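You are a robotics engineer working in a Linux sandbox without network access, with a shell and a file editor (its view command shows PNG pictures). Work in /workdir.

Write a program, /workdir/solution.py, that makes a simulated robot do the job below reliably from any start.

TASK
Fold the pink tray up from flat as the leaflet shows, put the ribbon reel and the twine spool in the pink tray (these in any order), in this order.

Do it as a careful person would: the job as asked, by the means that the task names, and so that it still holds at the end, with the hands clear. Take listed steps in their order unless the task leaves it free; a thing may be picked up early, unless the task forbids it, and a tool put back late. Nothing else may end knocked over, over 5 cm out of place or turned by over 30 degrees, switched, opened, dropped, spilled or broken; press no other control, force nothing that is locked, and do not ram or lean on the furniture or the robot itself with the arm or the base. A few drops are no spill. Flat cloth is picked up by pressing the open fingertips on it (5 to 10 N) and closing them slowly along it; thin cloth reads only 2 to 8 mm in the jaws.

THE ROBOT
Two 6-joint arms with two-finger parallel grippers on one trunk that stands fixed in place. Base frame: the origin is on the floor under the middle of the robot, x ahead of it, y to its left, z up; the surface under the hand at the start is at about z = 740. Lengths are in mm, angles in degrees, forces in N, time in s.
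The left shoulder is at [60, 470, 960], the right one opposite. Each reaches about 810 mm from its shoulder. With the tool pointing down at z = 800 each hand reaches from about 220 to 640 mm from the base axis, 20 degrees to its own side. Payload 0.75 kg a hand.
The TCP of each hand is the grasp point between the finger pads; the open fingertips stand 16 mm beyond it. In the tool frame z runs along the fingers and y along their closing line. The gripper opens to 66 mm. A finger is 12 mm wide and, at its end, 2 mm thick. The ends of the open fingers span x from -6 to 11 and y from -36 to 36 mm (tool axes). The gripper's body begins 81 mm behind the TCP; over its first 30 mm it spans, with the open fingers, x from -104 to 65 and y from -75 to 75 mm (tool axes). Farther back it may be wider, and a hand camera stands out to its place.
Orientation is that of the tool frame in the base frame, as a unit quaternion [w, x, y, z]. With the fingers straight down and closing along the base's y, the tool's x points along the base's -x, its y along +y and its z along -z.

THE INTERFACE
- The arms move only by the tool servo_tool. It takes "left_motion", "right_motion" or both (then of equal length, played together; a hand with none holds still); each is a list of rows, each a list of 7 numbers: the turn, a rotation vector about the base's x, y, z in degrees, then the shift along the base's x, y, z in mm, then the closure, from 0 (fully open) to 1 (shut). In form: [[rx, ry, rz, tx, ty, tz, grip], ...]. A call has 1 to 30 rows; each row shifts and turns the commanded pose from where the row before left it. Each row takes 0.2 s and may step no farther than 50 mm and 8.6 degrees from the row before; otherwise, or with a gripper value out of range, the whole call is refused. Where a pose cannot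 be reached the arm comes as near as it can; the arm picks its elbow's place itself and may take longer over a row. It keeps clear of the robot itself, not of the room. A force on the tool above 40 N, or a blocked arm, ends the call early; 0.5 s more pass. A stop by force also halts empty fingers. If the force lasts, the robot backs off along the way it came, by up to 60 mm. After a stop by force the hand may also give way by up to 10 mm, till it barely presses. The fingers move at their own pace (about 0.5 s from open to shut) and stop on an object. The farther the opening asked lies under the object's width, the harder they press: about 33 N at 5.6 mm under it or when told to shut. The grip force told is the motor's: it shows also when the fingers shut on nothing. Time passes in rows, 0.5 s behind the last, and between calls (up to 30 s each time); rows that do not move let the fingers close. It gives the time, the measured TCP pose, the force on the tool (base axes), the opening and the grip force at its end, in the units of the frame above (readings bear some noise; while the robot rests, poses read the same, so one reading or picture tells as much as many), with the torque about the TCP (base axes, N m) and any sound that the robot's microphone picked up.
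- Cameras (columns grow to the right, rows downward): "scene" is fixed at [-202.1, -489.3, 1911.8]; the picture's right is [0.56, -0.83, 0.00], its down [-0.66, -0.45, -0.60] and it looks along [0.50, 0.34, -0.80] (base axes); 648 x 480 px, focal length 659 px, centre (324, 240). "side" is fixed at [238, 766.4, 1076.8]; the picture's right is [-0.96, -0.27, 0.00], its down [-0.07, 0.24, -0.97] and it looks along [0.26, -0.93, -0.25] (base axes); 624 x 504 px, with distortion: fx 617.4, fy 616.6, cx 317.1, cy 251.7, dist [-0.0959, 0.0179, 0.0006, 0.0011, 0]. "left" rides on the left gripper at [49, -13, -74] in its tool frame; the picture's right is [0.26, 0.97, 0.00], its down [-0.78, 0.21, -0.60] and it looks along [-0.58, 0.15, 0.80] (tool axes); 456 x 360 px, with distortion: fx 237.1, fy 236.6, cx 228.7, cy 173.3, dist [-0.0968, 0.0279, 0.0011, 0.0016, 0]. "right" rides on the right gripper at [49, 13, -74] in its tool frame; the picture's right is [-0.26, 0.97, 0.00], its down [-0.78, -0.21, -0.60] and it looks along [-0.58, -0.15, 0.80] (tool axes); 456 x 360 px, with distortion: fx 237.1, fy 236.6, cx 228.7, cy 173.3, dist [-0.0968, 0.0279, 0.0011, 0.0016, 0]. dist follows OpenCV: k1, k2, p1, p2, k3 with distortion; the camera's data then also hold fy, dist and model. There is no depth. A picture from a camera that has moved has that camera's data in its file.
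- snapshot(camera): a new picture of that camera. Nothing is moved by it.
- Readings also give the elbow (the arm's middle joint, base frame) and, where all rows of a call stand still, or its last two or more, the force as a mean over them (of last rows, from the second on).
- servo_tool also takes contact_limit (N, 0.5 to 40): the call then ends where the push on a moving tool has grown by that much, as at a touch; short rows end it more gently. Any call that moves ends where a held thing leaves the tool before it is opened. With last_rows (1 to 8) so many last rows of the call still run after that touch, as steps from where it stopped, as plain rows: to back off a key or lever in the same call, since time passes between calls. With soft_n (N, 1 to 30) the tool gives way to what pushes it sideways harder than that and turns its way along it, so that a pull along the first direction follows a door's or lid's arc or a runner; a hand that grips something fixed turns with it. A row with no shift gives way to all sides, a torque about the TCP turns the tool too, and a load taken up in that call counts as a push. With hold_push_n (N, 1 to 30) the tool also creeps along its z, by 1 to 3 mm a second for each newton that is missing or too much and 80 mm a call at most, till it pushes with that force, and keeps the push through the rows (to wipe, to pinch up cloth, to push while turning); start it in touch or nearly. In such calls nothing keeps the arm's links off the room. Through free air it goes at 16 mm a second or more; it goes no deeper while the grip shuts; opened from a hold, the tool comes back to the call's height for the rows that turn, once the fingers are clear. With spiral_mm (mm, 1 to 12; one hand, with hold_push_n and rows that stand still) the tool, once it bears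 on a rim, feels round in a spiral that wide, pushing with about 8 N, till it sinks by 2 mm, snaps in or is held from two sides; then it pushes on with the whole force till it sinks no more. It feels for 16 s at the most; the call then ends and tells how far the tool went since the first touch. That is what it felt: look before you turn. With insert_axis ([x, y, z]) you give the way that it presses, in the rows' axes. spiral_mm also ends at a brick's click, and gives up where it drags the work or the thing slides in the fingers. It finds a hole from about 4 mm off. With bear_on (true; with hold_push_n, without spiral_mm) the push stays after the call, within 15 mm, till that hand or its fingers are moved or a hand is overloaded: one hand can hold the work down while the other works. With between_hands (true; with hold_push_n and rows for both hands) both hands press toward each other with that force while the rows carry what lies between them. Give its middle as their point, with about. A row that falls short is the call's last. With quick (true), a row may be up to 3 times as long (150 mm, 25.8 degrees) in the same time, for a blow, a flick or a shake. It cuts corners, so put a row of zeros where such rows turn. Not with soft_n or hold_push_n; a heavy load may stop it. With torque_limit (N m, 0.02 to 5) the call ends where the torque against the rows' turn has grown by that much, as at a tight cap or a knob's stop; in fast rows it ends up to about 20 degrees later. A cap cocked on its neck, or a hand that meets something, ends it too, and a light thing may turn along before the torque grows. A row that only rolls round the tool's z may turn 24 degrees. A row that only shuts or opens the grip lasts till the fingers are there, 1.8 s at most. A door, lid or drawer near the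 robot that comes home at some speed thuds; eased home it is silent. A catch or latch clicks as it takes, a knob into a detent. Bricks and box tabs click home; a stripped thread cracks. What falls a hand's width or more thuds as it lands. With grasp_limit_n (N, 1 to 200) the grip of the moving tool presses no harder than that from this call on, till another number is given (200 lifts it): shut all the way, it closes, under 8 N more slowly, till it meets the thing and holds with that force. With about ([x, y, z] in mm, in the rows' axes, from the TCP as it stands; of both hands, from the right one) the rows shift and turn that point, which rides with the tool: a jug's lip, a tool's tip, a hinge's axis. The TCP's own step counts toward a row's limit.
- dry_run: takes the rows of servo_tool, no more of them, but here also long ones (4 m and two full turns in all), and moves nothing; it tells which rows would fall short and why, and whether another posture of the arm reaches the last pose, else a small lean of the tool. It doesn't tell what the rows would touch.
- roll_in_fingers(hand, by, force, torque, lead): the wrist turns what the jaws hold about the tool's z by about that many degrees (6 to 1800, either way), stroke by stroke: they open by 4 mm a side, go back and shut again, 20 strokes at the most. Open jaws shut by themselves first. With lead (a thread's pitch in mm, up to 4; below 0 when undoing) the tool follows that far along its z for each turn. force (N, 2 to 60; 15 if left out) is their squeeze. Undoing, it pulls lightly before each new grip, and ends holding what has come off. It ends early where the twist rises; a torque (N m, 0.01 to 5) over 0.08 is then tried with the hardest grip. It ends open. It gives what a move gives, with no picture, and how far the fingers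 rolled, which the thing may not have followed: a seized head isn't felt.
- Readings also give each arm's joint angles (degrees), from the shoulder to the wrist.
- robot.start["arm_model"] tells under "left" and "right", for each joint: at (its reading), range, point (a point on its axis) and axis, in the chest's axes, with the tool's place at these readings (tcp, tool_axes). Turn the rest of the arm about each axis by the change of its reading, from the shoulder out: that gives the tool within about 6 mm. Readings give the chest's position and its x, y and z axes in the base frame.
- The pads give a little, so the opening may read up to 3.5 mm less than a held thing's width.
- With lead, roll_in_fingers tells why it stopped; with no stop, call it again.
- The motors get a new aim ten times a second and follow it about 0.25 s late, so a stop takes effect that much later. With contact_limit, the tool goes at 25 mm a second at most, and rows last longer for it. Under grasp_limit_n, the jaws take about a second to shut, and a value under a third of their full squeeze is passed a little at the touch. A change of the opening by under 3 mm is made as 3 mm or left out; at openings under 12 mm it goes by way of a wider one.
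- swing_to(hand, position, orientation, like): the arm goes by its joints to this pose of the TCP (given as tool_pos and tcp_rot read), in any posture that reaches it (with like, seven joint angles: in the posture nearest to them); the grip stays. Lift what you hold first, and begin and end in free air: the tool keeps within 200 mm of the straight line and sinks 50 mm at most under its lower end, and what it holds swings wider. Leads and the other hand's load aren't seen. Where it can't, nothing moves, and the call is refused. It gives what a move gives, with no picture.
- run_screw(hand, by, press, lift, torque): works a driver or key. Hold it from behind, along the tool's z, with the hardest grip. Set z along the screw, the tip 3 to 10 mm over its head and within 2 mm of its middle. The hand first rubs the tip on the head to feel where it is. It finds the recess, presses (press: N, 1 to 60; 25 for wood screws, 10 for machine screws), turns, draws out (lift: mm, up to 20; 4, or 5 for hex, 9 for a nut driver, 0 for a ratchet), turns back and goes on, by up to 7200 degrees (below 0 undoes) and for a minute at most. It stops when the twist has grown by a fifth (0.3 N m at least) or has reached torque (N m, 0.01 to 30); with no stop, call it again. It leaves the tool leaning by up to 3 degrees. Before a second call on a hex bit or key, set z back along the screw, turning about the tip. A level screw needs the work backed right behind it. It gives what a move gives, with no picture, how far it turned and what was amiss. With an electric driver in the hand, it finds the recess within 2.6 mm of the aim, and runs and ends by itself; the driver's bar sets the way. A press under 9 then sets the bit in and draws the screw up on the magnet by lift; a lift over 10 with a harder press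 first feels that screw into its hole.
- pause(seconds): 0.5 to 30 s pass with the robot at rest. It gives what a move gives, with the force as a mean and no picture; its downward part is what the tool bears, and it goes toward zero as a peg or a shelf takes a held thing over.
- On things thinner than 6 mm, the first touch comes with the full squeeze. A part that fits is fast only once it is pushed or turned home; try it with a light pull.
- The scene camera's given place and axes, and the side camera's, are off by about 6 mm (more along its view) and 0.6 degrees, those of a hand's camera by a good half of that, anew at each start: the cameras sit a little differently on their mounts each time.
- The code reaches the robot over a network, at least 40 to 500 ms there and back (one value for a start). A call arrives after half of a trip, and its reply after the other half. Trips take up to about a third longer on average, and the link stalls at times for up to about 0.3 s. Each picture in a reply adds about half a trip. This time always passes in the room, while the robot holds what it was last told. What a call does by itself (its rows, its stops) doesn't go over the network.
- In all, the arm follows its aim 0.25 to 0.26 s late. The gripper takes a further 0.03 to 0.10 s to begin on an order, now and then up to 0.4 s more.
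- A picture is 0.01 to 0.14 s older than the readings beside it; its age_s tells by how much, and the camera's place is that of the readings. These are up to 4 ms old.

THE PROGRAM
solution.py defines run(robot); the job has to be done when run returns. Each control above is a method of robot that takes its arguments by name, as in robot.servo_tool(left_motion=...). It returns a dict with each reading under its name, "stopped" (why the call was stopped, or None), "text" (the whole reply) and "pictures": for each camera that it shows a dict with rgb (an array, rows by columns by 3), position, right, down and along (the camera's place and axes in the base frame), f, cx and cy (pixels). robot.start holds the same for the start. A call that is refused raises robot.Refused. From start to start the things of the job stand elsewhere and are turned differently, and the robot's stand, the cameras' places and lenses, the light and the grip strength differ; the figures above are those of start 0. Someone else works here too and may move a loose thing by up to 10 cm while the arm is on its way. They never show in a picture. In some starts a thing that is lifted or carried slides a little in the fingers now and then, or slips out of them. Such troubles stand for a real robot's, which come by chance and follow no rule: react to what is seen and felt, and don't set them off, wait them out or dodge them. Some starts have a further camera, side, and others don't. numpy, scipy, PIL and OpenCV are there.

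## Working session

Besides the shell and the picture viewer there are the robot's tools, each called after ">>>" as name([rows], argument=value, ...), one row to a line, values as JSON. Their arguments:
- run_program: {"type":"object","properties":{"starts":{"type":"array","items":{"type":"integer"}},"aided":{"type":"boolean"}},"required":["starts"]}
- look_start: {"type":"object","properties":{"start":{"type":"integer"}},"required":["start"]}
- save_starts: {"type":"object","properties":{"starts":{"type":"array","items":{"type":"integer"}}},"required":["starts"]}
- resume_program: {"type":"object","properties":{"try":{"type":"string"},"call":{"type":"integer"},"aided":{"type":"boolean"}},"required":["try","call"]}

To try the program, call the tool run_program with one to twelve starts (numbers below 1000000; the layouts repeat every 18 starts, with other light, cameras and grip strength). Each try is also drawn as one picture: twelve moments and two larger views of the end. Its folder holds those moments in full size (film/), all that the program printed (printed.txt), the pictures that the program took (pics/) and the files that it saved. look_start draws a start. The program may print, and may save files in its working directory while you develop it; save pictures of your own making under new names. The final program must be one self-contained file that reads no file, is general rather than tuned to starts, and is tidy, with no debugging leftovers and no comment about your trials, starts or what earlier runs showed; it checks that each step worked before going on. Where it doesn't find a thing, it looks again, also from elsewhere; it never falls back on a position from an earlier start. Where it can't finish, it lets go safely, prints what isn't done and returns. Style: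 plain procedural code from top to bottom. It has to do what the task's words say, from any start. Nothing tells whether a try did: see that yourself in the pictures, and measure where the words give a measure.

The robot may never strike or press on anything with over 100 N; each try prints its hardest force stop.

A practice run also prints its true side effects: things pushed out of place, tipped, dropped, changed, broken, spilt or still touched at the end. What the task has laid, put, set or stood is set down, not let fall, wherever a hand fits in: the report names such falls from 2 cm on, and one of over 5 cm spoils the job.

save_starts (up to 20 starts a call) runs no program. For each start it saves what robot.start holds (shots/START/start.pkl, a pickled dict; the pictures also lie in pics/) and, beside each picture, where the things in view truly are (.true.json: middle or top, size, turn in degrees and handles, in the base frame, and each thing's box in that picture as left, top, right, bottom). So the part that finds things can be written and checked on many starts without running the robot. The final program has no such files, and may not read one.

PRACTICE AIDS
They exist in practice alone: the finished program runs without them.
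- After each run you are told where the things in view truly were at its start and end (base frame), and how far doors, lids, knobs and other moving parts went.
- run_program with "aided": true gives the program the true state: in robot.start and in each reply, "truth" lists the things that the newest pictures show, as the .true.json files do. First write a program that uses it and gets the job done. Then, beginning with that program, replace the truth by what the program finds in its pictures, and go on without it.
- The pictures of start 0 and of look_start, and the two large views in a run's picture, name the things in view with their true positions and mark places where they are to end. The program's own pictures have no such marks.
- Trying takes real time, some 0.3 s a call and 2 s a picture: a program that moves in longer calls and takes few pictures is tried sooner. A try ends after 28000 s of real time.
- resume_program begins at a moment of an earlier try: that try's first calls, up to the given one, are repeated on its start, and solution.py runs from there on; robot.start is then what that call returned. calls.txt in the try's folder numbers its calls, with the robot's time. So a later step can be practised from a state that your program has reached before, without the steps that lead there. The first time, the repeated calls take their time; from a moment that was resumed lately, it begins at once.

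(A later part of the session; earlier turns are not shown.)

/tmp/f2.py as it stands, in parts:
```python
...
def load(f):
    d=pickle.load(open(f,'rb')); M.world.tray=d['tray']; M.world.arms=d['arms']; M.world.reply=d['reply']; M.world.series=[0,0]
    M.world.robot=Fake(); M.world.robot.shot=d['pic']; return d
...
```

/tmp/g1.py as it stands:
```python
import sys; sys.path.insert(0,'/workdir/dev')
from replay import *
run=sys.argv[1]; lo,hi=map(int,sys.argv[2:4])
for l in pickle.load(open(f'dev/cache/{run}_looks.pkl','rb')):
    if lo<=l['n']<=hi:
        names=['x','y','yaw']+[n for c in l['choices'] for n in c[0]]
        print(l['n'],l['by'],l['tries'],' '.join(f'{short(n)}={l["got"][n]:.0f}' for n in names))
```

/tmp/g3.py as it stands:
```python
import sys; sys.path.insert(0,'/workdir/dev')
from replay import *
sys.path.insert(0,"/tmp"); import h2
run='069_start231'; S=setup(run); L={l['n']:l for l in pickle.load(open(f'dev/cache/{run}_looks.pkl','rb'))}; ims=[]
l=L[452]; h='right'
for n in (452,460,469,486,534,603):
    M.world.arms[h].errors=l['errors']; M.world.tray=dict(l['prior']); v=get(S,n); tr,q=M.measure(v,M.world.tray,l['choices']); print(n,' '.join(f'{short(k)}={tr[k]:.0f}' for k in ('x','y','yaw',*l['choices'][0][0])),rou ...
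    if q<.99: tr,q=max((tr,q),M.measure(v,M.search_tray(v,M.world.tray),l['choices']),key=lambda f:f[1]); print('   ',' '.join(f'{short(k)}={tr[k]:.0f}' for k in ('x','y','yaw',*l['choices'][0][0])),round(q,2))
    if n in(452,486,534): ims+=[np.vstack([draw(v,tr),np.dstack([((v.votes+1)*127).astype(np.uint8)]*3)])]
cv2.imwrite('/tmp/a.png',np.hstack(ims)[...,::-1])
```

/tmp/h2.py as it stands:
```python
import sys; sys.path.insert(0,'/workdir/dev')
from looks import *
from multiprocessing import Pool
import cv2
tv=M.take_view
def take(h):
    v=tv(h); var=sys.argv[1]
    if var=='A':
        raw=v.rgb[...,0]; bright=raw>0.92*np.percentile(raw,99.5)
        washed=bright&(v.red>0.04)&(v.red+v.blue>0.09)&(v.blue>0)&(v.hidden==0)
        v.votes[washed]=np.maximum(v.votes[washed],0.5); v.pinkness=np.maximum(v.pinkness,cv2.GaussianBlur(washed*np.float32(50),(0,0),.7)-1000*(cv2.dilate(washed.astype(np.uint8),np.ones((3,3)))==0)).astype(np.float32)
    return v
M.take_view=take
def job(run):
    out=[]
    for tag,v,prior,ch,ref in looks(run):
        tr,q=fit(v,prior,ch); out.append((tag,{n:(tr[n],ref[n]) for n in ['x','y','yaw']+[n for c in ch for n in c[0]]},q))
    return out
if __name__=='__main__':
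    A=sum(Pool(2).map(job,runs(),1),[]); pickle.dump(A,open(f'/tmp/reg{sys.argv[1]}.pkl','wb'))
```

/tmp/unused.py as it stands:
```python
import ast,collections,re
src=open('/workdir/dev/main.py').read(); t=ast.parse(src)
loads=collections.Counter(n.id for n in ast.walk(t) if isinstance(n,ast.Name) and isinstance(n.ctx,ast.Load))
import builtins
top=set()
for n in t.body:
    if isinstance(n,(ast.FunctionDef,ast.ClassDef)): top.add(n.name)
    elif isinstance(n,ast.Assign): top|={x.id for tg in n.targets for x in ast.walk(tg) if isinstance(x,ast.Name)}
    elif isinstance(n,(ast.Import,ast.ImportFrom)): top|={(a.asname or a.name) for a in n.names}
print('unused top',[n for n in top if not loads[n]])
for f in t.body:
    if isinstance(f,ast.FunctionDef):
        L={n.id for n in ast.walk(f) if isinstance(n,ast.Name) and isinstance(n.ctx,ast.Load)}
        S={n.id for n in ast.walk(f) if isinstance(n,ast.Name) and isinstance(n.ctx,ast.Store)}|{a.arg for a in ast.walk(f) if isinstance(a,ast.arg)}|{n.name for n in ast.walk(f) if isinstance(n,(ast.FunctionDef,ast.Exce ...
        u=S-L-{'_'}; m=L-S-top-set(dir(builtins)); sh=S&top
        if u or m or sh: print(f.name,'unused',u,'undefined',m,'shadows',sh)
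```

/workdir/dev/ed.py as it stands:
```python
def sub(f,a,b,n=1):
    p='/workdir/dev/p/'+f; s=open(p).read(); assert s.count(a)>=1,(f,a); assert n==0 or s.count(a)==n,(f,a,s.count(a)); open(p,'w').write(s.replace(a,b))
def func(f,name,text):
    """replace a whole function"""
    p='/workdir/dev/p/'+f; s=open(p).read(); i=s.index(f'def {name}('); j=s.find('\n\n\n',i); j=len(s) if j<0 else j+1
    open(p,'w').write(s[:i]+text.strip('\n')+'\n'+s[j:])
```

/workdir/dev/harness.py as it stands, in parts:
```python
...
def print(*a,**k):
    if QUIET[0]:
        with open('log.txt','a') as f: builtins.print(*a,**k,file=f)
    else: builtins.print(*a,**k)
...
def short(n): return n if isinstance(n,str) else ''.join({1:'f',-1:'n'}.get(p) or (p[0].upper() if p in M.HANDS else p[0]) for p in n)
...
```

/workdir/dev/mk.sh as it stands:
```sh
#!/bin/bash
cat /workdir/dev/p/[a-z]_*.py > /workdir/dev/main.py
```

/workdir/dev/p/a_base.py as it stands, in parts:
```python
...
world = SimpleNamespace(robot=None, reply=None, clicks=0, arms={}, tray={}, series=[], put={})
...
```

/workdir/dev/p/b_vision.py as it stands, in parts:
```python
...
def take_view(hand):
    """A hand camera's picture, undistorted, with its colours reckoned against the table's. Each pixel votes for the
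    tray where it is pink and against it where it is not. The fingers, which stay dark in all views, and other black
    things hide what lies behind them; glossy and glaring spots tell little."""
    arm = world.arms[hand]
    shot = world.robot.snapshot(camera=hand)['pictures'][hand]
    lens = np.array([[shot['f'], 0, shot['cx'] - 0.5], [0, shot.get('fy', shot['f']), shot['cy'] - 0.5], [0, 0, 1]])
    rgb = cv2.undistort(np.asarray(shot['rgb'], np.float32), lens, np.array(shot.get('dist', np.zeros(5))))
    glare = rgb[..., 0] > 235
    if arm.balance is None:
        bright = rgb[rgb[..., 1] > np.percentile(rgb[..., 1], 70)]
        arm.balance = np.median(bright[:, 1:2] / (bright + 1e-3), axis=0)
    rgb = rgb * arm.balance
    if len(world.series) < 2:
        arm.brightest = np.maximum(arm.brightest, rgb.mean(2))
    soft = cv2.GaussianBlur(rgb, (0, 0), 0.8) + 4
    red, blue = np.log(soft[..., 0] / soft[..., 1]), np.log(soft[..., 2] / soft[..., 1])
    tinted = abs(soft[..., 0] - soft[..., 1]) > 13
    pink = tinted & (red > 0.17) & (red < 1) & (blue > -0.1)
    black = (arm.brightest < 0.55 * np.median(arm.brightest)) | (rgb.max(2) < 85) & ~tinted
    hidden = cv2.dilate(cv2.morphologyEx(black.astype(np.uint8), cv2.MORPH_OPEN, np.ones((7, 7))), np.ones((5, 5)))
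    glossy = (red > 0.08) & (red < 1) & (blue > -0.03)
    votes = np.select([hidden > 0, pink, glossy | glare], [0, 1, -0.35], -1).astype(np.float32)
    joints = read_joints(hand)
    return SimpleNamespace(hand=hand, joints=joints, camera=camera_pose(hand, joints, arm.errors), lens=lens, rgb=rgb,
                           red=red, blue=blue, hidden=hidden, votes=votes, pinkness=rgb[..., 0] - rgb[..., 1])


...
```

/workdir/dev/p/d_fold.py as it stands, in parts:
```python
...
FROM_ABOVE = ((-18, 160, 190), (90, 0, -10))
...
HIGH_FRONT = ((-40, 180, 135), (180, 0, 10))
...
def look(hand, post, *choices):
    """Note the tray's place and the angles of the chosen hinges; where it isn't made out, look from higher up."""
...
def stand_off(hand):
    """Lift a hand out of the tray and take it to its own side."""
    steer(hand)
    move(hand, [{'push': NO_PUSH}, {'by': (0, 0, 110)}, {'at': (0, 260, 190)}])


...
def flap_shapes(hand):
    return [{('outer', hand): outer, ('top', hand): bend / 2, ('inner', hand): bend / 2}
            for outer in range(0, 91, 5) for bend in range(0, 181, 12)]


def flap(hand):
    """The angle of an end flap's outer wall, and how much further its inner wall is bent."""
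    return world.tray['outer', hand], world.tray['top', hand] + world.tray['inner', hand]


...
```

```bash
cd /workdir; python3 /tmp/g1.py 069_start230 250 420; python3 /tmp/g1.py 069_start220 250 420; ls runs/069_start230/pics/*.png | sed 's/.*\///; s/.png//' | sed -n '50,70p' | tr '\n' ' '; echo;  ls runs/069_start220/pics/*.png | sed 's/.*\///; s/.png//' | sed -n '50,70p' | tr '\n' ' '
```

```text
259 fold_ears 1 x=356 y=-10 yaw=0 wf=82 efL=94 wn=84 enL=-28
274 fold_ears 1 x=356 y=-10 yaw=0 wf=81 efL=88 wn=83 enL=88
278 end_stands 1 x=354 y=-9 yaw=-0 oL=-0 tL=-2 iL=-0
283 bring_tray 1 x=355 y=-10 yaw=0
290 stand_walls 1 x=356 y=-10 yaw=0 wf=81 wn=83
305 stand_walls 1 x=354 y=-7 yaw=-0 wf=92 wn=97
307 raise_flap 1 x=356 y=-10 yaw=0 oL=-0 tL=-1 iL=1
319 raise_flap 1 x=354 y=-11 yaw=0 oL=9 tL=-1 iL=0
362 end_stands 1 x=359 y=-7 yaw=-0 oL=90 tL=89 iL=90
370 end_stands 1 x=359 y=-7 yaw=-0 oR=0 tR=0 iR=0
251 bring_tray 1 x=352 y=-9 yaw=-0
259 fold_ears 1 x=351 y=-10 yaw=-0 wf=84 efL=-32 wn=85 enL=-29
274 fold_ears 1 x=351 y=-10 yaw=-0 wf=80 efL=94 wn=85 enL=-29
288 fold_ears 1 x=351 y=-9 yaw=-0 wf=81 efL=88 wn=85 enL=94
292 end_stands 1 x=350 y=-8 yaw=-1 oL=-1 tL=-1 iL=-1
296 bring_tray 1 x=352 y=-9 yaw=-0
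304 stand_walls 1 x=351 y=-9 yaw=-0 wf=80 wn=85
319 stand_walls 1 x=351 y=-9 yaw=-0 wf=92 wn=90
321 raise_flap 1 x=352 y=-9 yaw=0 oL=-0 tL=-0 iL=0
332 raise_flap 1 x=349 y=-10 yaw=-0 oL=9 tL=-1 iL=0
376 end_stands 1 x=352 y=-2 yaw=-1 oL=75 tL=55 iL=58
387 end_stands 1 x=352 y=-2 yaw=-1 oL=75 tL=55 iL=58
274_left 278_left 283_right 290_left 305_left 307_left 319_left 362_left 370_left 380_right 384_right 390_right 392_right 404_right 437_right 447_left 449_left 451_left 454_left 459_left 461_left 
274_left 288_left 292_left 296_right 304_left 319_left 321_left 332_left 376_left 387_right 390_right 396_right 398_right 410_right 448_right 459_left 461_left 463_left 466_left 470_left 472_left 
```

```bash
cd /workdir; cat > /tmp/ed1.py <<'E'
import sys; sys.path.insert(0,'/workdir/dev')
from ed import *
a,b,c,d,e,f='a_base.py','b_vision.py','c_calib.py','d_fold.py','e_things.py','f_run.py'
func(d,'end_stands','''
def end_stands(hand):
    """Whether an end is seen to stand by itself. With its inner wall not down, it springs half open."""
    look(hand, HIGH_FRONT, flap_shapes(hand))
    stands = flap(hand)[0] > 65
    if stands:
        world.tray.update({(part, hand): 90 for part in ('outer', 'top', 'inner')})
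        look(hand, FROM_ABOVE)
    stand_off(hand)
    return stands
''')
E
python3 /tmp/ed1.py; ls /tmp/reg*.pkl
```

```text
/tmp/reg0.pkl
```

```bash
cd /workdir; cat > /tmp/h3.py <<'E'
import pickle,sys,numpy as np
sys.path.insert(0,'/workdir/dev'); from replay import short
A,B=(pickle.load(open(f'/tmp/reg{k}.pkl','rb')) for k in sys.argv[1:3]); print(len(A),'q',np.percentile([a[2] for a in A],[0,1,5,50]),np.percentile([a[2] for a in B],[0,1,5,50]))
for a,b in zip(A,B):
    d={n:(a[1][n][0],b[1][n][0],a[1][n][1]) for n in a[1] if abs(a[1][n][0]-b[1][n][0])>(2.5 if n in('x','y','yaw') else 15 if n[0] in('ear','top','inner') else 5)}
    if d or b[2]<a[2]-.03: print(a[0][0][:3],a[0][0][9:],*a[0][1:],'q%.2f/%.2f'%(a[2],b[2]),' '.join('%s=%.0f/%.0f/%.0f'%(short(n),*x) for n,x in d.items()))
E
python3 /tmp/h3.py 0 A
```

```text
1280 q [0.96 1.   1.03 1.07] [0.97 1.01 1.04 1.07]
069 231 344 flap q0.97/1.04 x=336/351/336 y=-49/-10/-49 yaw=-6/-1/-6
067 1 53 flap q1.08/1.08 tL=91/30/80 iL=90/63/99
067 1 59 flap q1.06/1.08 y=-15/-9/-14 oR=92/86/90 tR=30/47/80
067 14 52 flap q1.07/1.08 tL=42/115/81
067 17 59 flap q1.05/1.05 y=-8/-2/-4 oR=90/82/90
067 199 47 flap q1.06/1.06 y=-15/-11/-13 oL=8/2/0
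067 199 59 flap q1.07/1.07 y=-12/-9/-11 tR=29/84/81 iR=59/84/98
067 200 58 flap q1.04/1.07 y=-6/2/-15 oR=81/75/90 tR=114/39/80 iR=82/59/99
067 200 59 flap q1.07/1.07 tR=84/61/80 iR=78/38/99
067 200 63 flap q1.03/1.00 
067 201 55 flap q1.07/1.06 iL=47/79/98
067 206 53 flap q1.08/1.07 tL=54/78/80
067 206 64 flap q1.06/1.07 y=-13/-19/-19 oR=86/91/90
067 213 59 flap q1.03/1.05 y=-10/-6/-13
```

```bash
cd /workdir; cat > /tmp/ed1.py <<'E'
import sys; sys.path.insert(0,'/workdir/dev')
from ed import *
a,b,c,d,e,f='a_base.py','b_vision.py','c_calib.py','d_fold.py','e_things.py','f_run.py'
sub(b,"""    votes = np.select([hidden > 0, pink, glossy | glare], [0, 1, -0.35], -1).astype(np.float32)
""","""    washed = ~pink & (rgb[..., 0] > 0.92 * np.percentile(rgb[..., 0], 99.5)) & (red > 0.04) & (blue > 0)
    washed = ndimage.binary_opening(washed & (red + blue > 0.09), np.ones((4, 4)))
    votes = np.select([hidden > 0, pink, washed, glossy | glare], [0, 1, 0.5, -0.35], -1).astype(np.float32)
    pinkness = np.where(ndimage.binary_dilation(washed), 50, rgb[..., 0] - rgb[..., 1])
""")
sub(b,"pinkness=rgb[..., 0] - rgb[..., 1])","pinkness=pinkness)")
sub(b,"""    tray where it is pink and against it where it is not. The fingers, which stay dark in all views, and other black
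    things hide what lies behind them; glossy and glaring spots tell little.""","""    tray where it is pink, or pink washed out by bright light, and against it elsewhere. The fingers, which stay dark
    in all views, and other black things hide what lies behind them; glossy and glaring spots tell little.""")
E
python3 /tmp/ed1.py; dev/mk.sh; python3 /tmp/g3.py B; OMP_NUM_THREADS=1 python3 /tmp/h2.py B; python3 /tmp/h3.py 0 B
```

```text
452 x=351 y=-10 yaw=-1 oR=90 tR=89 iR=90 1.06
460 x=351 y=-10 yaw=-1 oR=91 tR=90 iR=90 1.06
469 x=350 y=-7 yaw=-1 oR=89 tR=90 iR=90 1.06
486 x=348 y=-6 yaw=-2 oR=90 tR=90 iR=90 1.08
534 x=350 y=-2 yaw=-4 oR=90 tR=90 iR=90 1.06
603 x=360 y=-4 yaw=-3 oR=91 tR=90 iR=90 1.06
1280 q [0.96 1.   1.03 1.07] [0.97 1.01 1.04 1.07]
069 231 344 flap q0.97/1.03 x=336/349/336 y=-49/-9/-49 yaw=-6/-1/-6
069 231 452 flap q0.99/1.06 oR=96/90/96
```

```bash
cd /workdir; dev/mk.sh; python3 /tmp/unused.py; awk 'length>120' dev/main.py; cp dev/main.py solution.py; cp dev/main.py dev/sol070.py; diff dev/sol069.py solution.py
```

```text
unused top ['run']
365,366c365,366
<     tray where it is pink and against it where it is not. The fingers, which stay dark in all views, and other black
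<     things hide what lies behind them; glossy and glaring spots tell little."""
---
>     tray where it is pink, or pink washed out by bright light, and against it elsewhere. The fingers, which stay dark
>     in all views, and other black things hide what lies behind them; glossy and glaring spots tell little."""
385c385,388
<     votes = np.select([hidden > 0, pink, glossy | glare], [0, 1, -0.35], -1).astype(np.float32)
---
>     washed = ~pink & (rgb[..., 0] > 0.92 * np.percentile(rgb[..., 0], 99.5)) & (red > 0.04) & (blue > 0)
>     washed = ndimage.binary_opening(washed & (red + blue > 0.09), np.ones((4, 4)))
>     votes = np.select([hidden > 0, pink, washed, glossy | glare], [0, 1, 0.5, -0.35], -1).astype(np.float32)
>     pinkness = np.where(ndimage.binary_dilation(washed), 50, rgb[..., 0] - rgb[..., 1])
388c391
<                            red=red, blue=blue, hidden=hidden, votes=votes)
---
>                            red=red, blue=blue, hidden=hidden, votes=votes, pinkness=pinkness)
461,462c464
<     pinkness = view.rgb[..., 0] - view.rgb[..., 1]
<     profiles = sum(read(pinkness, lines + k * along[:, None], 1) for k in (-1, 0, 1)) / 3
---
>     profiles = sum(read(view.pinkness, lines + k * along[:, None], 1) for k in (-1, 0, 1)) / 3
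494c496,497
<     """The angle of an ear whose grey cut edge shows against the pink; else the angle as given."""
---
>     """The angle of an ear whose grey cut edge shows against the pink. Where it doesn't, or where the ear is seen to
>     stick out beyond the tray, the angle as given."""
502c505,506
<     return angle if clarity > 0.1 else tray[name]
---
>     sticks_out = cover(view, tray) - cover(view, {**tray, name: angle}) > 100
>     return angle if clarity > 0.1 and not sticks_out else tray[name]
1000c1004
<     """Whether an end is seen to stand by itself, which it does only with its inner wall down."""
---
>     """Whether an end is seen to stand by itself. With its inner wall not down, it springs half open."""
1002,1003c1006,1007
<     stand_off(hand)
<     if flap(hand)[0] > 82:
---
>     stands = flap(hand)[0] > 65
>     if stands:
1005c1009,1011
<     return flap(hand)[0] > 82
---
>         look(hand, FROM_ABOVE)
>     stand_off(hand)
>     return stands
```

>>> run_program(starts=[232,233,234,235,236,237,238,239,240,241,242,243])

```text
start 232: the program ran to its end; ended at 999 s after 469 calls; force stops 0; side effects: none; picture: runs/070_start232/film.png
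truly, at the start (base frame, mm): pink tray middle [433.0, -200.0, 741.0], turned -64.0 degrees; ribbon reel middle [430.0, 251.0, 750.0], turned -81.0 degrees; pink tray inside top [436.0, -199.0, 743.0], turned -64.0 degrees; twine spool middle [428.0, -477.0, 755.0], turned 102.0 degrees; pink tray left inner wall middle [345.0, -19.0, 741.0], turned to 0.0 degrees (shut 90.0, open 0.0); pink tray left wall top middle [359.0, -47.0, 741.0], turned to 0.0 degrees (shut 90.0, open 0.0); pink tray left outer wall middle [373.0, -76.0, 741.0], turned to 0.0 degrees (shut 90.0, open 0.0); pink tray left front ear middle [289.0, -120.0, 741.0], turned to 0.0 degrees (shut 90.0, open 0.0); pink tray left back ear middle [459.0, -38.0, 741.0], turned to 0.0 degrees (shut 90.0, open 0.0); pink tray right front ear middle [407.0, -363.0, 741.0], turned to 0.0 degrees (shut 90.0, open 0.0); pink tray right outer wall middle [493.0, -324.0, 741.0], turned to 0.0 degrees (shut 90.0, open 0.0); pink tray right wall top middle [507.0, -353.0, 741.0], turned to 0.0 degrees (shut 90.0, open 0.0); pink tray right inner wall middle [521.0, -382.0, 741.0], turned to 0.0 degrees (shut 90.0, open 0.0); pink tray front wall middle [347.0, -242.0, 741.0], turned to 0.0 degrees (shut 90.0, open 0.0); pink tray right back ear middle [576.0, -281.0, 741.0], turned to 0.0 degrees (shut 90.0, open 0.0); pink tray back wall middle [519.0, -159.0, 741.0], turned to 0.0 degrees (shut 90.0, open 0.0)
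truly, at the end (base frame, mm): pink tray middle [358.0, -7.0, 741.0], turned -89.0 degrees; ribbon reel middle [356.0, 32.0, 753.0], turned -83.0 degrees; pink tray inside top [362.0, -7.0, 743.0], turned -89.0 degrees; twine spool middle [359.0, -48.0, 758.0], turned 102.0 degrees; pink tray right wall top middle [360.0, -112.0, 799.0], turned to 90.7 degrees (shut 90.0, open 0.0); pink tray left wall top middle [357.0, 98.0, 800.0], turned to 90.0 degrees (shut 90.0, open 0.0); pink tray right outer wall middle [360.0, -115.0, 771.0], turned to 89.5 degrees (shut 90.0, open 0.0); pink tray right back ear middle [396.0, -111.0, 769.0], turned to 89.6 degrees (shut 90.0, open 0.0); pink tray right inner wall middle [360.0, -108.0, 771.0], turned to 88.6 degrees (shut 90.0, open 0.0); pink tray left outer wall middle [357.0, 102.0, 771.0], turned to 89.5 degrees (shut 90.0, open 0.0); pink tray left back ear middle [393.0, 99.0, 769.0], turned to 89.6 degrees (shut 90.0, open 0.0); pink tray right front ear middle [323.0, -113.0, 770.0], turned to 89.6 degrees (shut 90.0, open 0.0); pink tray left inner wall middle [357.0, 94.0, 771.0], turned to 89.3 degrees (shut 90.0, open 0.0); pink tray left front ear middle [320.0, 98.0, 770.0], turned to 89.6 degrees (shut 90.0, open 0.0); card tray leaflet middle [696.0, -200.0, 873.0], turned -88.0 degrees; foam sticker f middle [540.0, -623.0, 754.0], turned -90.0 degrees
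truly, parts that move: pink tray left inner wall turns from 90 (shut) to 0 (open) degrees: 0 at the start, -0.2 to 112.3 on the way, 89.3 at the end; pink tray left wall top turns from 90 (shut) to 0 (open) degrees: 0 at the start, -0.3 to 99.8 on the way, 90 at the end; pink tray left outer wall turns from 90 (shut) to 0 (open) degrees: 0 at the start, 0 to 90.5 on the way, 89.5 at the end; pink tray left front ear turns from 90 (shut) to 0 (open) degrees: 0 at the start, -51.8 to 150.5 on the way, 89.6 at the end; pink tray left back ear turns from 90 (shut) to 0 (open) degrees: 0 at the start, -64.1 to 150.3 on the way, 89.6 at the end; pink tray right front ear turns from 90 (shut) to 0 (open) degrees: 0 at the start, -51.8 to 148.3 on the way, 89.6 at the end; pink tray right outer wall turns from 90 (shut) to 0 (open) degrees: 0 at the start, 0 to 90.5 on the way, 89.5 at the end; pink tray right wall top turns from 90 (shut) to 0 (open) degrees: 0 at the start, -0.3 to 99.7 on the way, 90.7 at the end
The tray is folded, and the ribbon reel and the twine spool are in it.

start 233: the program ran to its end; ended at 866 s after 458 calls; force stops 0; side effects: none; picture: runs/070_start233/film.png
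truly, at the start (base frame, mm): pink tray middle [384.0, -17.0, 741.0], turned -70.0 degrees; ribbon reel middle [462.0, 222.0, 750.0], turned -104.0 degrees; pink tray inside top [387.0, -16.0, 743.0], turned -70.0 degrees; twine spool middle [535.0, -433.0, 755.0], turned 68.0 degrees; pink tray right front ear middle [340.0, -175.0, 741.0], turned to 0.0 degrees (shut 90.0, open 0.0); pink tray right inner wall middle [451.0, -207.0, 741.0], turned to 0.0 degrees (shut 90.0, open 0.0); pink tray right wall top middle [440.0, -177.0, 741.0], turned to 0.0 degrees (shut 90.0, open 0.0); pink tray right outer wall middle [430.0, -147.0, 741.0], turned to 0.0 degrees (shut 90.0, open 0.0); pink tray left outer wall middle [338.0, 113.0, 741.0], turned to 0.0 degrees (shut 90.0, open 0.0); pink tray front wall middle [294.0, -49.0, 741.0], turned to 0.0 degrees (shut 90.0, open 0.0); pink tray left wall top middle [327.0, 143.0, 741.0], turned to 0.0 degrees (shut 90.0, open 0.0); pink tray left front ear middle [250.0, 79.0, 741.0], turned to 0.0 degrees (shut 90.0, open 0.0); pink tray right back ear middle [518.0, -112.0, 741.0], turned to 0.0 degrees (shut 90.0, open 0.0); pink tray left inner wall middle [316.0, 173.0, 741.0], turned to 0.0 degrees (shut 90.0, open 0.0); pink tray left back ear middle [428.0, 141.0, 741.0], turned to 0.0 degrees (shut 90.0, open 0.0); pink tray back wall middle [474.0, 15.0, 741.0], turned to 0.0 degrees (shut 90.0, open 0.0)
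truly, at the end (base frame, mm): pink tray middle [350.0, -9.0, 741.0], turned -90.0 degrees; ribbon reel middle [349.0, 31.0, 753.0], turned -104.0 degrees; pink tray inside top [354.0, -9.0, 743.0], turned -90.0 degrees; twine spool middle [351.0, -49.0, 758.0], turned 68.0 degrees; pink tray right wall top middle [350.0, -114.0, 800.0], turned to 90.1 degrees (shut 90.0, open 0.0); pink tray left wall top middle [350.0, 97.0, 800.0], turned to 90.1 degrees (shut 90.0, open 0.0); pink tray right outer wall middle [350.0, -117.0, 771.0], turned to 89.5 degrees (shut 90.0, open 0.0); pink tray right back ear middle [387.0, -114.0, 769.0], turned to 89.6 degrees (shut 90.0, open 0.0); pink tray right inner wall middle [350.0, -110.0, 771.0], turned to 89.2 degrees (shut 90.0, open 0.0); pink tray right front ear middle [313.0, -114.0, 770.0], turned to 89.6 degrees (shut 90.0, open 0.0); pink tray left outer wall middle [350.0, 100.0, 771.0], turned to 89.5 degrees (shut 90.0, open 0.0); pink tray left back ear middle [386.0, 97.0, 769.0], turned to 89.6 degrees (shut 90.0, open 0.0); pink tray left inner wall middle [350.0, 93.0, 771.0], turned to 89.2 degrees (shut 90.0, open 0.0); pink tray left front ear middle [312.0, 96.0, 770.0], turned to 89.6 degrees (shut 90.0, open 0.0); foam sticker f middle [590.0, -573.0, 754.0], turned -90.0 degrees; pink tray back wall middle [417.0, -8.0, 771.0], turned to 89.7 degrees (shut 90.0, open 0.0)
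truly, parts that move: pink tray right front ear turns from 90 (shut) to 0 (open) degrees: 0 at the start, -51.4 to 148 on the way, 89.6 at the end; pink tray right inner wall turns from 90 (shut) to 0 (open) degrees: 0 at the start, 0 to 99.8 on the way, 89.2 at the end; pink tray right wall top turns from 90 (shut) to 0 (open) degrees: 0 at the start, -0.3 to 99.9 on the way, 90.1 at the end; pink tray right outer wall turns from 90 (shut) to 0 (open) degrees: 0 at the start, 0 to 90.5 on the way, 89.5 at the end; pink tray left outer wall turns from 90 (shut) to 0 (open) degrees: 0 at the start, 0 to 90.5 on the way, 89.5 at the end; pink tray front wall turns from 90 (shut) to 0 (open) degrees: 0 at the start, 0 to 152.7 on the way, 89.4 at the end; pink tray left wall top turns from 90 (shut) to 0 (open) degrees: 0 at the start, -0.3 to 99.9 on the way, 90.1 at the end; pink tray left front ear turns from 90 (shut) to 0 (open) degrees: 0 at the start, -51.4 to 152.8 on the way, 89.6 at the end
The tray is folded, and the ribbon reel and the twine spool are in it.

start 234: the program ran to its end; ended at 986 s after 459 calls; force stops 0; side effects: none; picture: runs/070_start234/film.png
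truly, at the start (base frame, mm): pink tray middle [458.0, -121.0, 741.0], turned 73.0 degrees; ribbon reel middle [494.0, 240.0, 750.0], turned -106.0 degrees; pink tray inside top [454.0, -120.0, 743.0], turned 73.0 degrees; twine spool middle [503.0, -481.0, 755.0], turned 95.0 degrees; pink tray right back ear middle [408.0, 35.0, 741.0], turned to 0.0 degrees (shut 90.0, open 0.0); pink tray back wall middle [366.0, -93.0, 741.0], turned to 0.0 degrees (shut 90.0, open 0.0); pink tray right outer wall middle [499.0, 10.0, 741.0], turned to 0.0 degrees (shut 90.0, open 0.0); pink tray right wall top middle [509.0, 41.0, 741.0], turned to 0.0 degrees (shut 90.0, open 0.0); pink tray right inner wall middle [518.0, 71.0, 741.0], turned to 0.0 degrees (shut 90.0, open 0.0); pink tray left inner wall middle [397.0, -314.0, 741.0], turned to 0.0 degrees (shut 90.0, open 0.0); pink tray left front ear middle [507.0, -278.0, 741.0], turned to 0.0 degrees (shut 90.0, open 0.0); pink tray left wall top middle [407.0, -283.0, 741.0], turned to 0.0 degrees (shut 90.0, open 0.0); pink tray left outer wall middle [416.0, -253.0, 741.0], turned to 0.0 degrees (shut 90.0, open 0.0); pink tray right front ear middle [588.0, -21.0, 741.0], turned to 0.0 degrees (shut 90.0, open 0.0); pink tray left back ear middle [327.0, -222.0, 741.0], turned to 0.0 degrees (shut 90.0, open 0.0); pink tray front wall middle [549.0, -150.0, 741.0], turned to 0.0 degrees (shut 90.0, open 0.0)
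truly, at the end (base frame, mm): pink tray middle [351.0, -6.0, 741.0], turned 90.0 degrees; ribbon reel middle [350.0, 35.0, 753.0], turned -105.0 degrees; pink tray inside top [347.0, -6.0, 743.0], turned 90.0 degrees; twine spool middle [349.0, -48.0, 758.0], turned 96.0 degrees; pink tray left wall top middle [351.0, -112.0, 799.0], turned to 92.6 degrees (shut 90.0, open 0.0); pink tray right wall top middle [351.0, 99.0, 799.0], turned to 90.7 degrees (shut 90.0, open 0.0); pink tray left outer wall middle [351.0, -115.0, 771.0], turned to 89.5 degrees (shut 90.0, open 0.0); pink tray left front ear middle [387.0, -111.0, 769.0], turned to 89.6 degrees (shut 90.0, open 0.0); pink tray left inner wall middle [351.0, -108.0, 771.0], turned to 86.7 degrees (shut 90.0, open 0.0); pink tray right outer wall middle [351.0, 102.0, 771.0], turned to 89.5 degrees (shut 90.0, open 0.0); pink tray left back ear middle [314.0, -111.0, 770.0], turned to 89.6 degrees (shut 90.0, open 0.0); pink tray right front ear middle [387.0, 99.0, 769.0], turned to 89.6 degrees (shut 90.0, open 0.0); pink tray right inner wall middle [351.0, 95.0, 771.0], turned to 88.6 degrees (shut 90.0, open 0.0); pink tray right back ear middle [314.0, 99.0, 770.0], turned to 89.6 degrees (shut 90.0, open 0.0); pink tray front wall middle [417.0, -6.0, 771.0], turned to 90.6 degrees (shut 90.0, open 0.0); pink tray back wall middle [284.0, -6.0, 771.0], turned to 89.4 degrees (shut 90.0, open 0.0)
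truly, parts that move: pink tray right back ear turns from 90 (shut) to 0 (open) degrees: 0 at the start, -63.5 to 150.5 on the way, 89.6 at the end; pink tray back wall turns from 90 (shut) to 0 (open) degrees: 0 at the start, 0 to 156.3 on the way, 89.4 at the end; pink tray right outer wall turns from 90 (shut) to 0 (open) degrees: 0 at the start, -0.1 to 90.5 on the way, 89.5 at the end; pink tray right wall top turns from 90 (shut) to 0 (open) degrees: 0 at the start, -0.2 to 99.5 on the way, 90.7 at the end; pink tray right inner wall turns from 90 (shut) to 0 (open) degrees: 0 at the start, 0 to 111.7 on the way, 88.6 at the end; pink tray left inner wall turns from 90 (shut) to 0 (open) degrees: 0 at the start, 0 to 110.8 on the way, 86.7 at the end; pink tray left front ear turns from 90 (shut) to 0 (open) degrees: 0 at the start, -55.2 to 149 on the way, 89.6 at the end; pink tray left wall top turns from 90 (shut) to 0 (open) degrees: 0 at the start, -0.3 to 99.8 on the way, 92.6 at the end
The tray is folded, and the ribbon reel and the twine spool are in it.

start 235: the program ran to its end; ended at 965 s after 459 calls; force stops 0; side effects: none; picture: runs/070_start235/film.png
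truly, at the start (base frame, mm): pink tray middle [480.0, -112.0, 741.0], turned -97.0 degrees; ribbon reel middle [473.0, 233.0, 750.0], turned -115.0 degrees; pink tray inside top [484.0, -112.0, 743.0], turned -97.0 degrees; twine spool middle [505.0, -408.0, 755.0], turned 74.0 degrees; pink tray left front ear middle [403.0, 33.0, 741.0], turned to 0.0 degrees (shut 90.0, open 0.0); pink tray right front ear middle [370.0, -234.0, 741.0], turned to 0.0 degrees (shut 90.0, open 0.0); pink tray left wall top middle [501.0, 57.0, 741.0], turned to 0.0 degrees (shut 90.0, open 0.0); pink tray left outer wall middle [497.0, 25.0, 741.0], turned to 0.0 degrees (shut 90.0, open 0.0); pink tray left inner wall middle [505.0, 88.0, 741.0], turned to 0.0 degrees (shut 90.0, open 0.0); pink tray front wall middle [385.0, -100.0, 741.0], turned to 0.0 degrees (shut 90.0, open 0.0); pink tray right outer wall middle [463.0, -248.0, 741.0], turned to 0.0 degrees (shut 90.0, open 0.0); pink tray right wall top middle [459.0, -280.0, 741.0], turned to 0.0 degrees (shut 90.0, open 0.0); pink tray right inner wall middle [456.0, -312.0, 741.0], turned to 0.0 degrees (shut 90.0, open 0.0); pink tray left back ear middle [591.0, 10.0, 741.0], turned to 0.0 degrees (shut 90.0, open 0.0); pink tray right back ear middle [557.0, -257.0, 741.0], turned to 0.0 degrees (shut 90.0, open 0.0); pink tray back wall middle [575.0, -124.0, 741.0], turned to 0.0 degrees (shut 90.0, open 0.0)
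truly, at the end (base frame, mm): pink tray middle [355.0, -11.0, 741.0], turned -90.0 degrees; ribbon reel middle [353.0, 29.0, 753.0], turned -115.0 degrees; pink tray inside top [359.0, -11.0, 743.0], turned -90.0 degrees; twine spool middle [357.0, -49.0, 758.0], turned 75.0 degrees; pink tray right wall top middle [354.0, -116.0, 800.0], turned to 89.9 degrees (shut 90.0, open 0.0); pink tray left wall top middle [355.0, 94.0, 799.0], turned to 90.5 degrees (shut 90.0, open 0.0); pink tray right outer wall middle [354.0, -120.0, 771.0], turned to 89.5 degrees (shut 90.0, open 0.0); pink tray right back ear middle [391.0, -116.0, 769.0], turned to 89.6 degrees (shut 90.0, open 0.0); pink tray right inner wall middle [354.0, -112.0, 771.0], turned to 89.4 degrees (shut 90.0, open 0.0); pink tray right front ear middle [317.0, -116.0, 770.0], turned to 89.6 degrees (shut 90.0, open 0.0); pink tray left outer wall middle [355.0, 98.0, 771.0], turned to 89.5 degrees (shut 90.0, open 0.0); pink tray left back ear middle [392.0, 94.0, 769.0], turned to 89.6 degrees (shut 90.0, open 0.0); pink tray left inner wall middle [355.0, 90.0, 771.0], turned to 88.8 degrees (shut 90.0, open 0.0); pink tray left front ear middle [318.0, 94.0, 770.0], turned to 89.6 degrees (shut 90.0, open 0.0); foam sticker f middle [590.0, -573.0, 754.0], turned -90.0 degrees; pink tray back wall middle [421.0, -11.0, 771.0], turned to 90.6 degrees (shut 90.0, open 0.0)
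truly, parts that move: pink tray left front ear turns from 90 (shut) to 0 (open) degrees: 0 at the start, -54.5 to 150 on the way, 89.6 at the end; pink tray right front ear turns from 90 (shut) to 0 (open) degrees: 0 at the start, -54.5 to 147.3 on the way, 89.6 at the end; pink tray left wall top turns from 90 (shut) to 0 (open) degrees: 0 at the start, -0.2 to 98.7 on the way, 90.5 at the end; pink tray left outer wall turns from 90 (shut) to 0 (open) degrees: 0 at the start, 0 to 90.5 on the way, 89.5 at the end; pink tray left inner wall turns from 90 (shut) to 0 (open) degrees: 0 at the start, 0 to 108.7 on the way, 88.8 at the end; pink tray front wall turns from 90 (shut) to 0 (open) degrees: 0 at the start, 0 to 153.5 on the way, 89.4 at the end; pink tray right outer wall turns from 90 (shut) to 0 (open) degrees: 0 at the start, 0 to 90.5 on the way, 89.5 at the end; pink tray right wall top turns from 90 (shut) to 0 (open) degrees: 0 at the start, 0 to 99.7 on the way, 89.9 at the end
The tray is folded, and the ribbon reel and the twine spool are in it.

start 236: the program ran to its end; ended at 841 s after 447 calls; force stops 0; side effects: none; picture: runs/070_start236/film.png
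truly, at the start (base frame, mm): pink tray middle [357.0, 17.0, 741.0], turned 66.0 degrees; ribbon reel middle [393.0, 383.0, 750.0], turned -88.0 degrees; pink tray inside top [354.0, 18.0, 743.0], turned 66.0 degrees; twine spool middle [383.0, -289.0, 755.0], turned 73.0 degrees; pink tray left front ear middle [389.0, -145.0, 741.0], turned to 0.0 degrees (shut 90.0, open 0.0); pink tray left outer wall middle [301.0, -109.0, 741.0], turned to 0.0 degrees (shut 90.0, open 0.0); pink tray left wall top middle [288.0, -139.0, 741.0], turned to 0.0 degrees (shut 90.0, open 0.0); pink tray front wall middle [445.0, -22.0, 741.0], turned to 0.0 degrees (shut 90.0, open 0.0); pink tray left inner wall middle [275.0, -168.0, 741.0], turned to 0.0 degrees (shut 90.0, open 0.0); pink tray left back ear middle [216.0, -68.0, 741.0], turned to 0.0 degrees (shut 90.0, open 0.0); pink tray back wall middle [270.0, 56.0, 741.0], turned to 0.0 degrees (shut 90.0, open 0.0); pink tray right front ear middle [498.0, 101.0, 741.0], turned to 0.0 degrees (shut 90.0, open 0.0); pink tray right back ear middle [326.0, 178.0, 741.0], turned to 0.0 degrees (shut 90.0, open 0.0); card tray leaflet middle [627.0, 88.0, 873.0], turned -98.0 degrees; pink tray right outer wall middle [413.0, 142.0, 741.0], turned to 0.0 degrees (shut 90.0, open 0.0); pink tray right wall top middle [427.0, 172.0, 741.0], turned to 0.0 degrees (shut 90.0, open 0.0)
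truly, at the end (base frame, mm): pink tray middle [348.0, -20.0, 741.0], turned 89.0 degrees; ribbon reel middle [351.0, 21.0, 753.0], turned -88.0 degrees; pink tray inside top [344.0, -20.0, 743.0], turned 89.0 degrees; twine spool middle [347.0, -61.0, 758.0], turned 73.0 degrees; foam sticker f middle [490.0, -473.0, 754.0], turned -90.0 degrees; pink tray left wall top middle [347.0, -125.0, 800.0], turned to 80.4 degrees (shut 90.0, open 0.0); pink tray left outer wall middle [347.0, -129.0, 771.0], turned to 89.6 degrees (shut 90.0, open 0.0); pink tray left front ear middle [383.0, -126.0, 769.0], turned to 89.6 degrees (shut 90.0, open 0.0); pink tray left inner wall middle [347.0, -121.0, 772.0], turned to 98.8 degrees (shut 90.0, open 0.0); pink tray right wall top middle [350.0, 85.0, 799.0], turned to 91.2 degrees (shut 90.0, open 0.0); pink tray left back ear middle [310.0, -125.0, 769.0], turned to 89.6 degrees (shut 90.0, open 0.0); foam sticker p middle [568.0, -473.0, 754.0], turned -90.0 degrees; red foam heart middle [487.0, -539.0, 754.0], turned -90.0 degrees; pink tray right outer wall middle [350.0, 88.0, 771.0], turned to 89.5 degrees (shut 90.0, open 0.0); pink tray right front ear middle [387.0, 84.0, 769.0], turned to 89.6 degrees (shut 90.0, open 0.0); pink tray right inner wall middle [350.0, 81.0, 771.0], turned to 88.1 degrees (shut 90.0, open 0.0)
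truly, parts that move: pink tray left front ear turns from 90 (shut) to 0 (open) degrees: 0 at the start, -49.6 to 151 on the way, 89.6 at the end; pink tray left outer wall turns from 90 (shut) to 0 (open) degrees: 0 at the start, -0.1 to 90.5 on the way, 89.6 at the end; pink tray left wall top turns from 90 (shut) to 0 (open) degrees: 0 at the start, -0.3 to 99.6 on the way, 80.4 at the end; pink tray front wall turns from 90 (shut) to 0 (open) degrees: 0 at the start, 0 to 152.2 on the way, 90.7 at the end; pink tray left inner wall turns from 90 (shut) to 0 (open) degrees: 0 at the start, 0 to 111.2 on the way, 98.8 at the end; pink tray left back ear turns from 90 (shut) to 0 (open) degrees: 0 at the start, -61.8 to 145.9 on the way, 89.6 at the end; pink tray back wall turns from 90 (shut) to 0 (open) degrees: 0 at the start, 0 to 155.8 on the way, 90.5 at the end; pink tray right front ear turns from 90 (shut) to 0 (open) degrees: 0 at the start, -49.6 to 153.1 on the way, 89.6 at the end
The tray is folded, and the ribbon reel and the twine spool are in it.

start 237: the program ran to its end; ended at 1073 s after 529 calls; force stops 0; side effects: none; picture: runs/070_start237/film.png
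truly, at the start (base frame, mm): pink tray middle [402.0, -27.0, 742.0], turned -69.0 degrees; ribbon reel middle [446.0, 265.0, 750.0], turned -77.0 degrees; pink tray inside top [406.0, -26.0, 743.0], turned -69.0 degrees; twine spool middle [444.0, -412.0, 755.0], turned 85.0 degrees; pink tray right inner wall middle [474.0, -215.0, 741.0], turned to 0.0 degrees (shut 90.0, open 0.0); pink tray right wall top middle [463.0, -186.0, 741.0], turned to 0.0 degrees (shut 90.0, open 0.0); pink tray left outer wall middle [352.0, 101.0, 742.0], turned to -0.0 degrees (shut 90.0, open 0.0); pink tray left wall top middle [341.0, 131.0, 741.0], turned to 0.0 degrees (shut 90.0, open 0.0); pink tray right outer wall middle [451.0, -156.0, 742.0], turned to -0.0 degrees (shut 90.0, open 0.0); pink tray right front ear middle [362.0, -187.0, 742.0], turned to 0.0 degrees (shut 90.0, open 0.0); pink tray left front ear middle [265.0, 65.0, 741.0], turned to -0.0 degrees (shut 90.0, open 0.0); pink tray left inner wall middle [329.0, 161.0, 741.0], turned to 0.0 degrees (shut 90.0, open 0.0); pink tray left back ear middle [441.0, 132.0, 742.0], turned to 0.0 degrees (shut 90.0, open 0.0); pink tray front wall middle [313.0, -62.0, 742.0], turned to -0.0 degrees (shut 90.0, open 0.0); pink tray right back ear middle [538.0, -119.0, 741.0], turned to -0.0 degrees (shut 90.0, open 0.0); pink tray back wall middle [491.0, 7.0, 742.0], turned to -0.0 degrees (shut 90.0, open 0.0)
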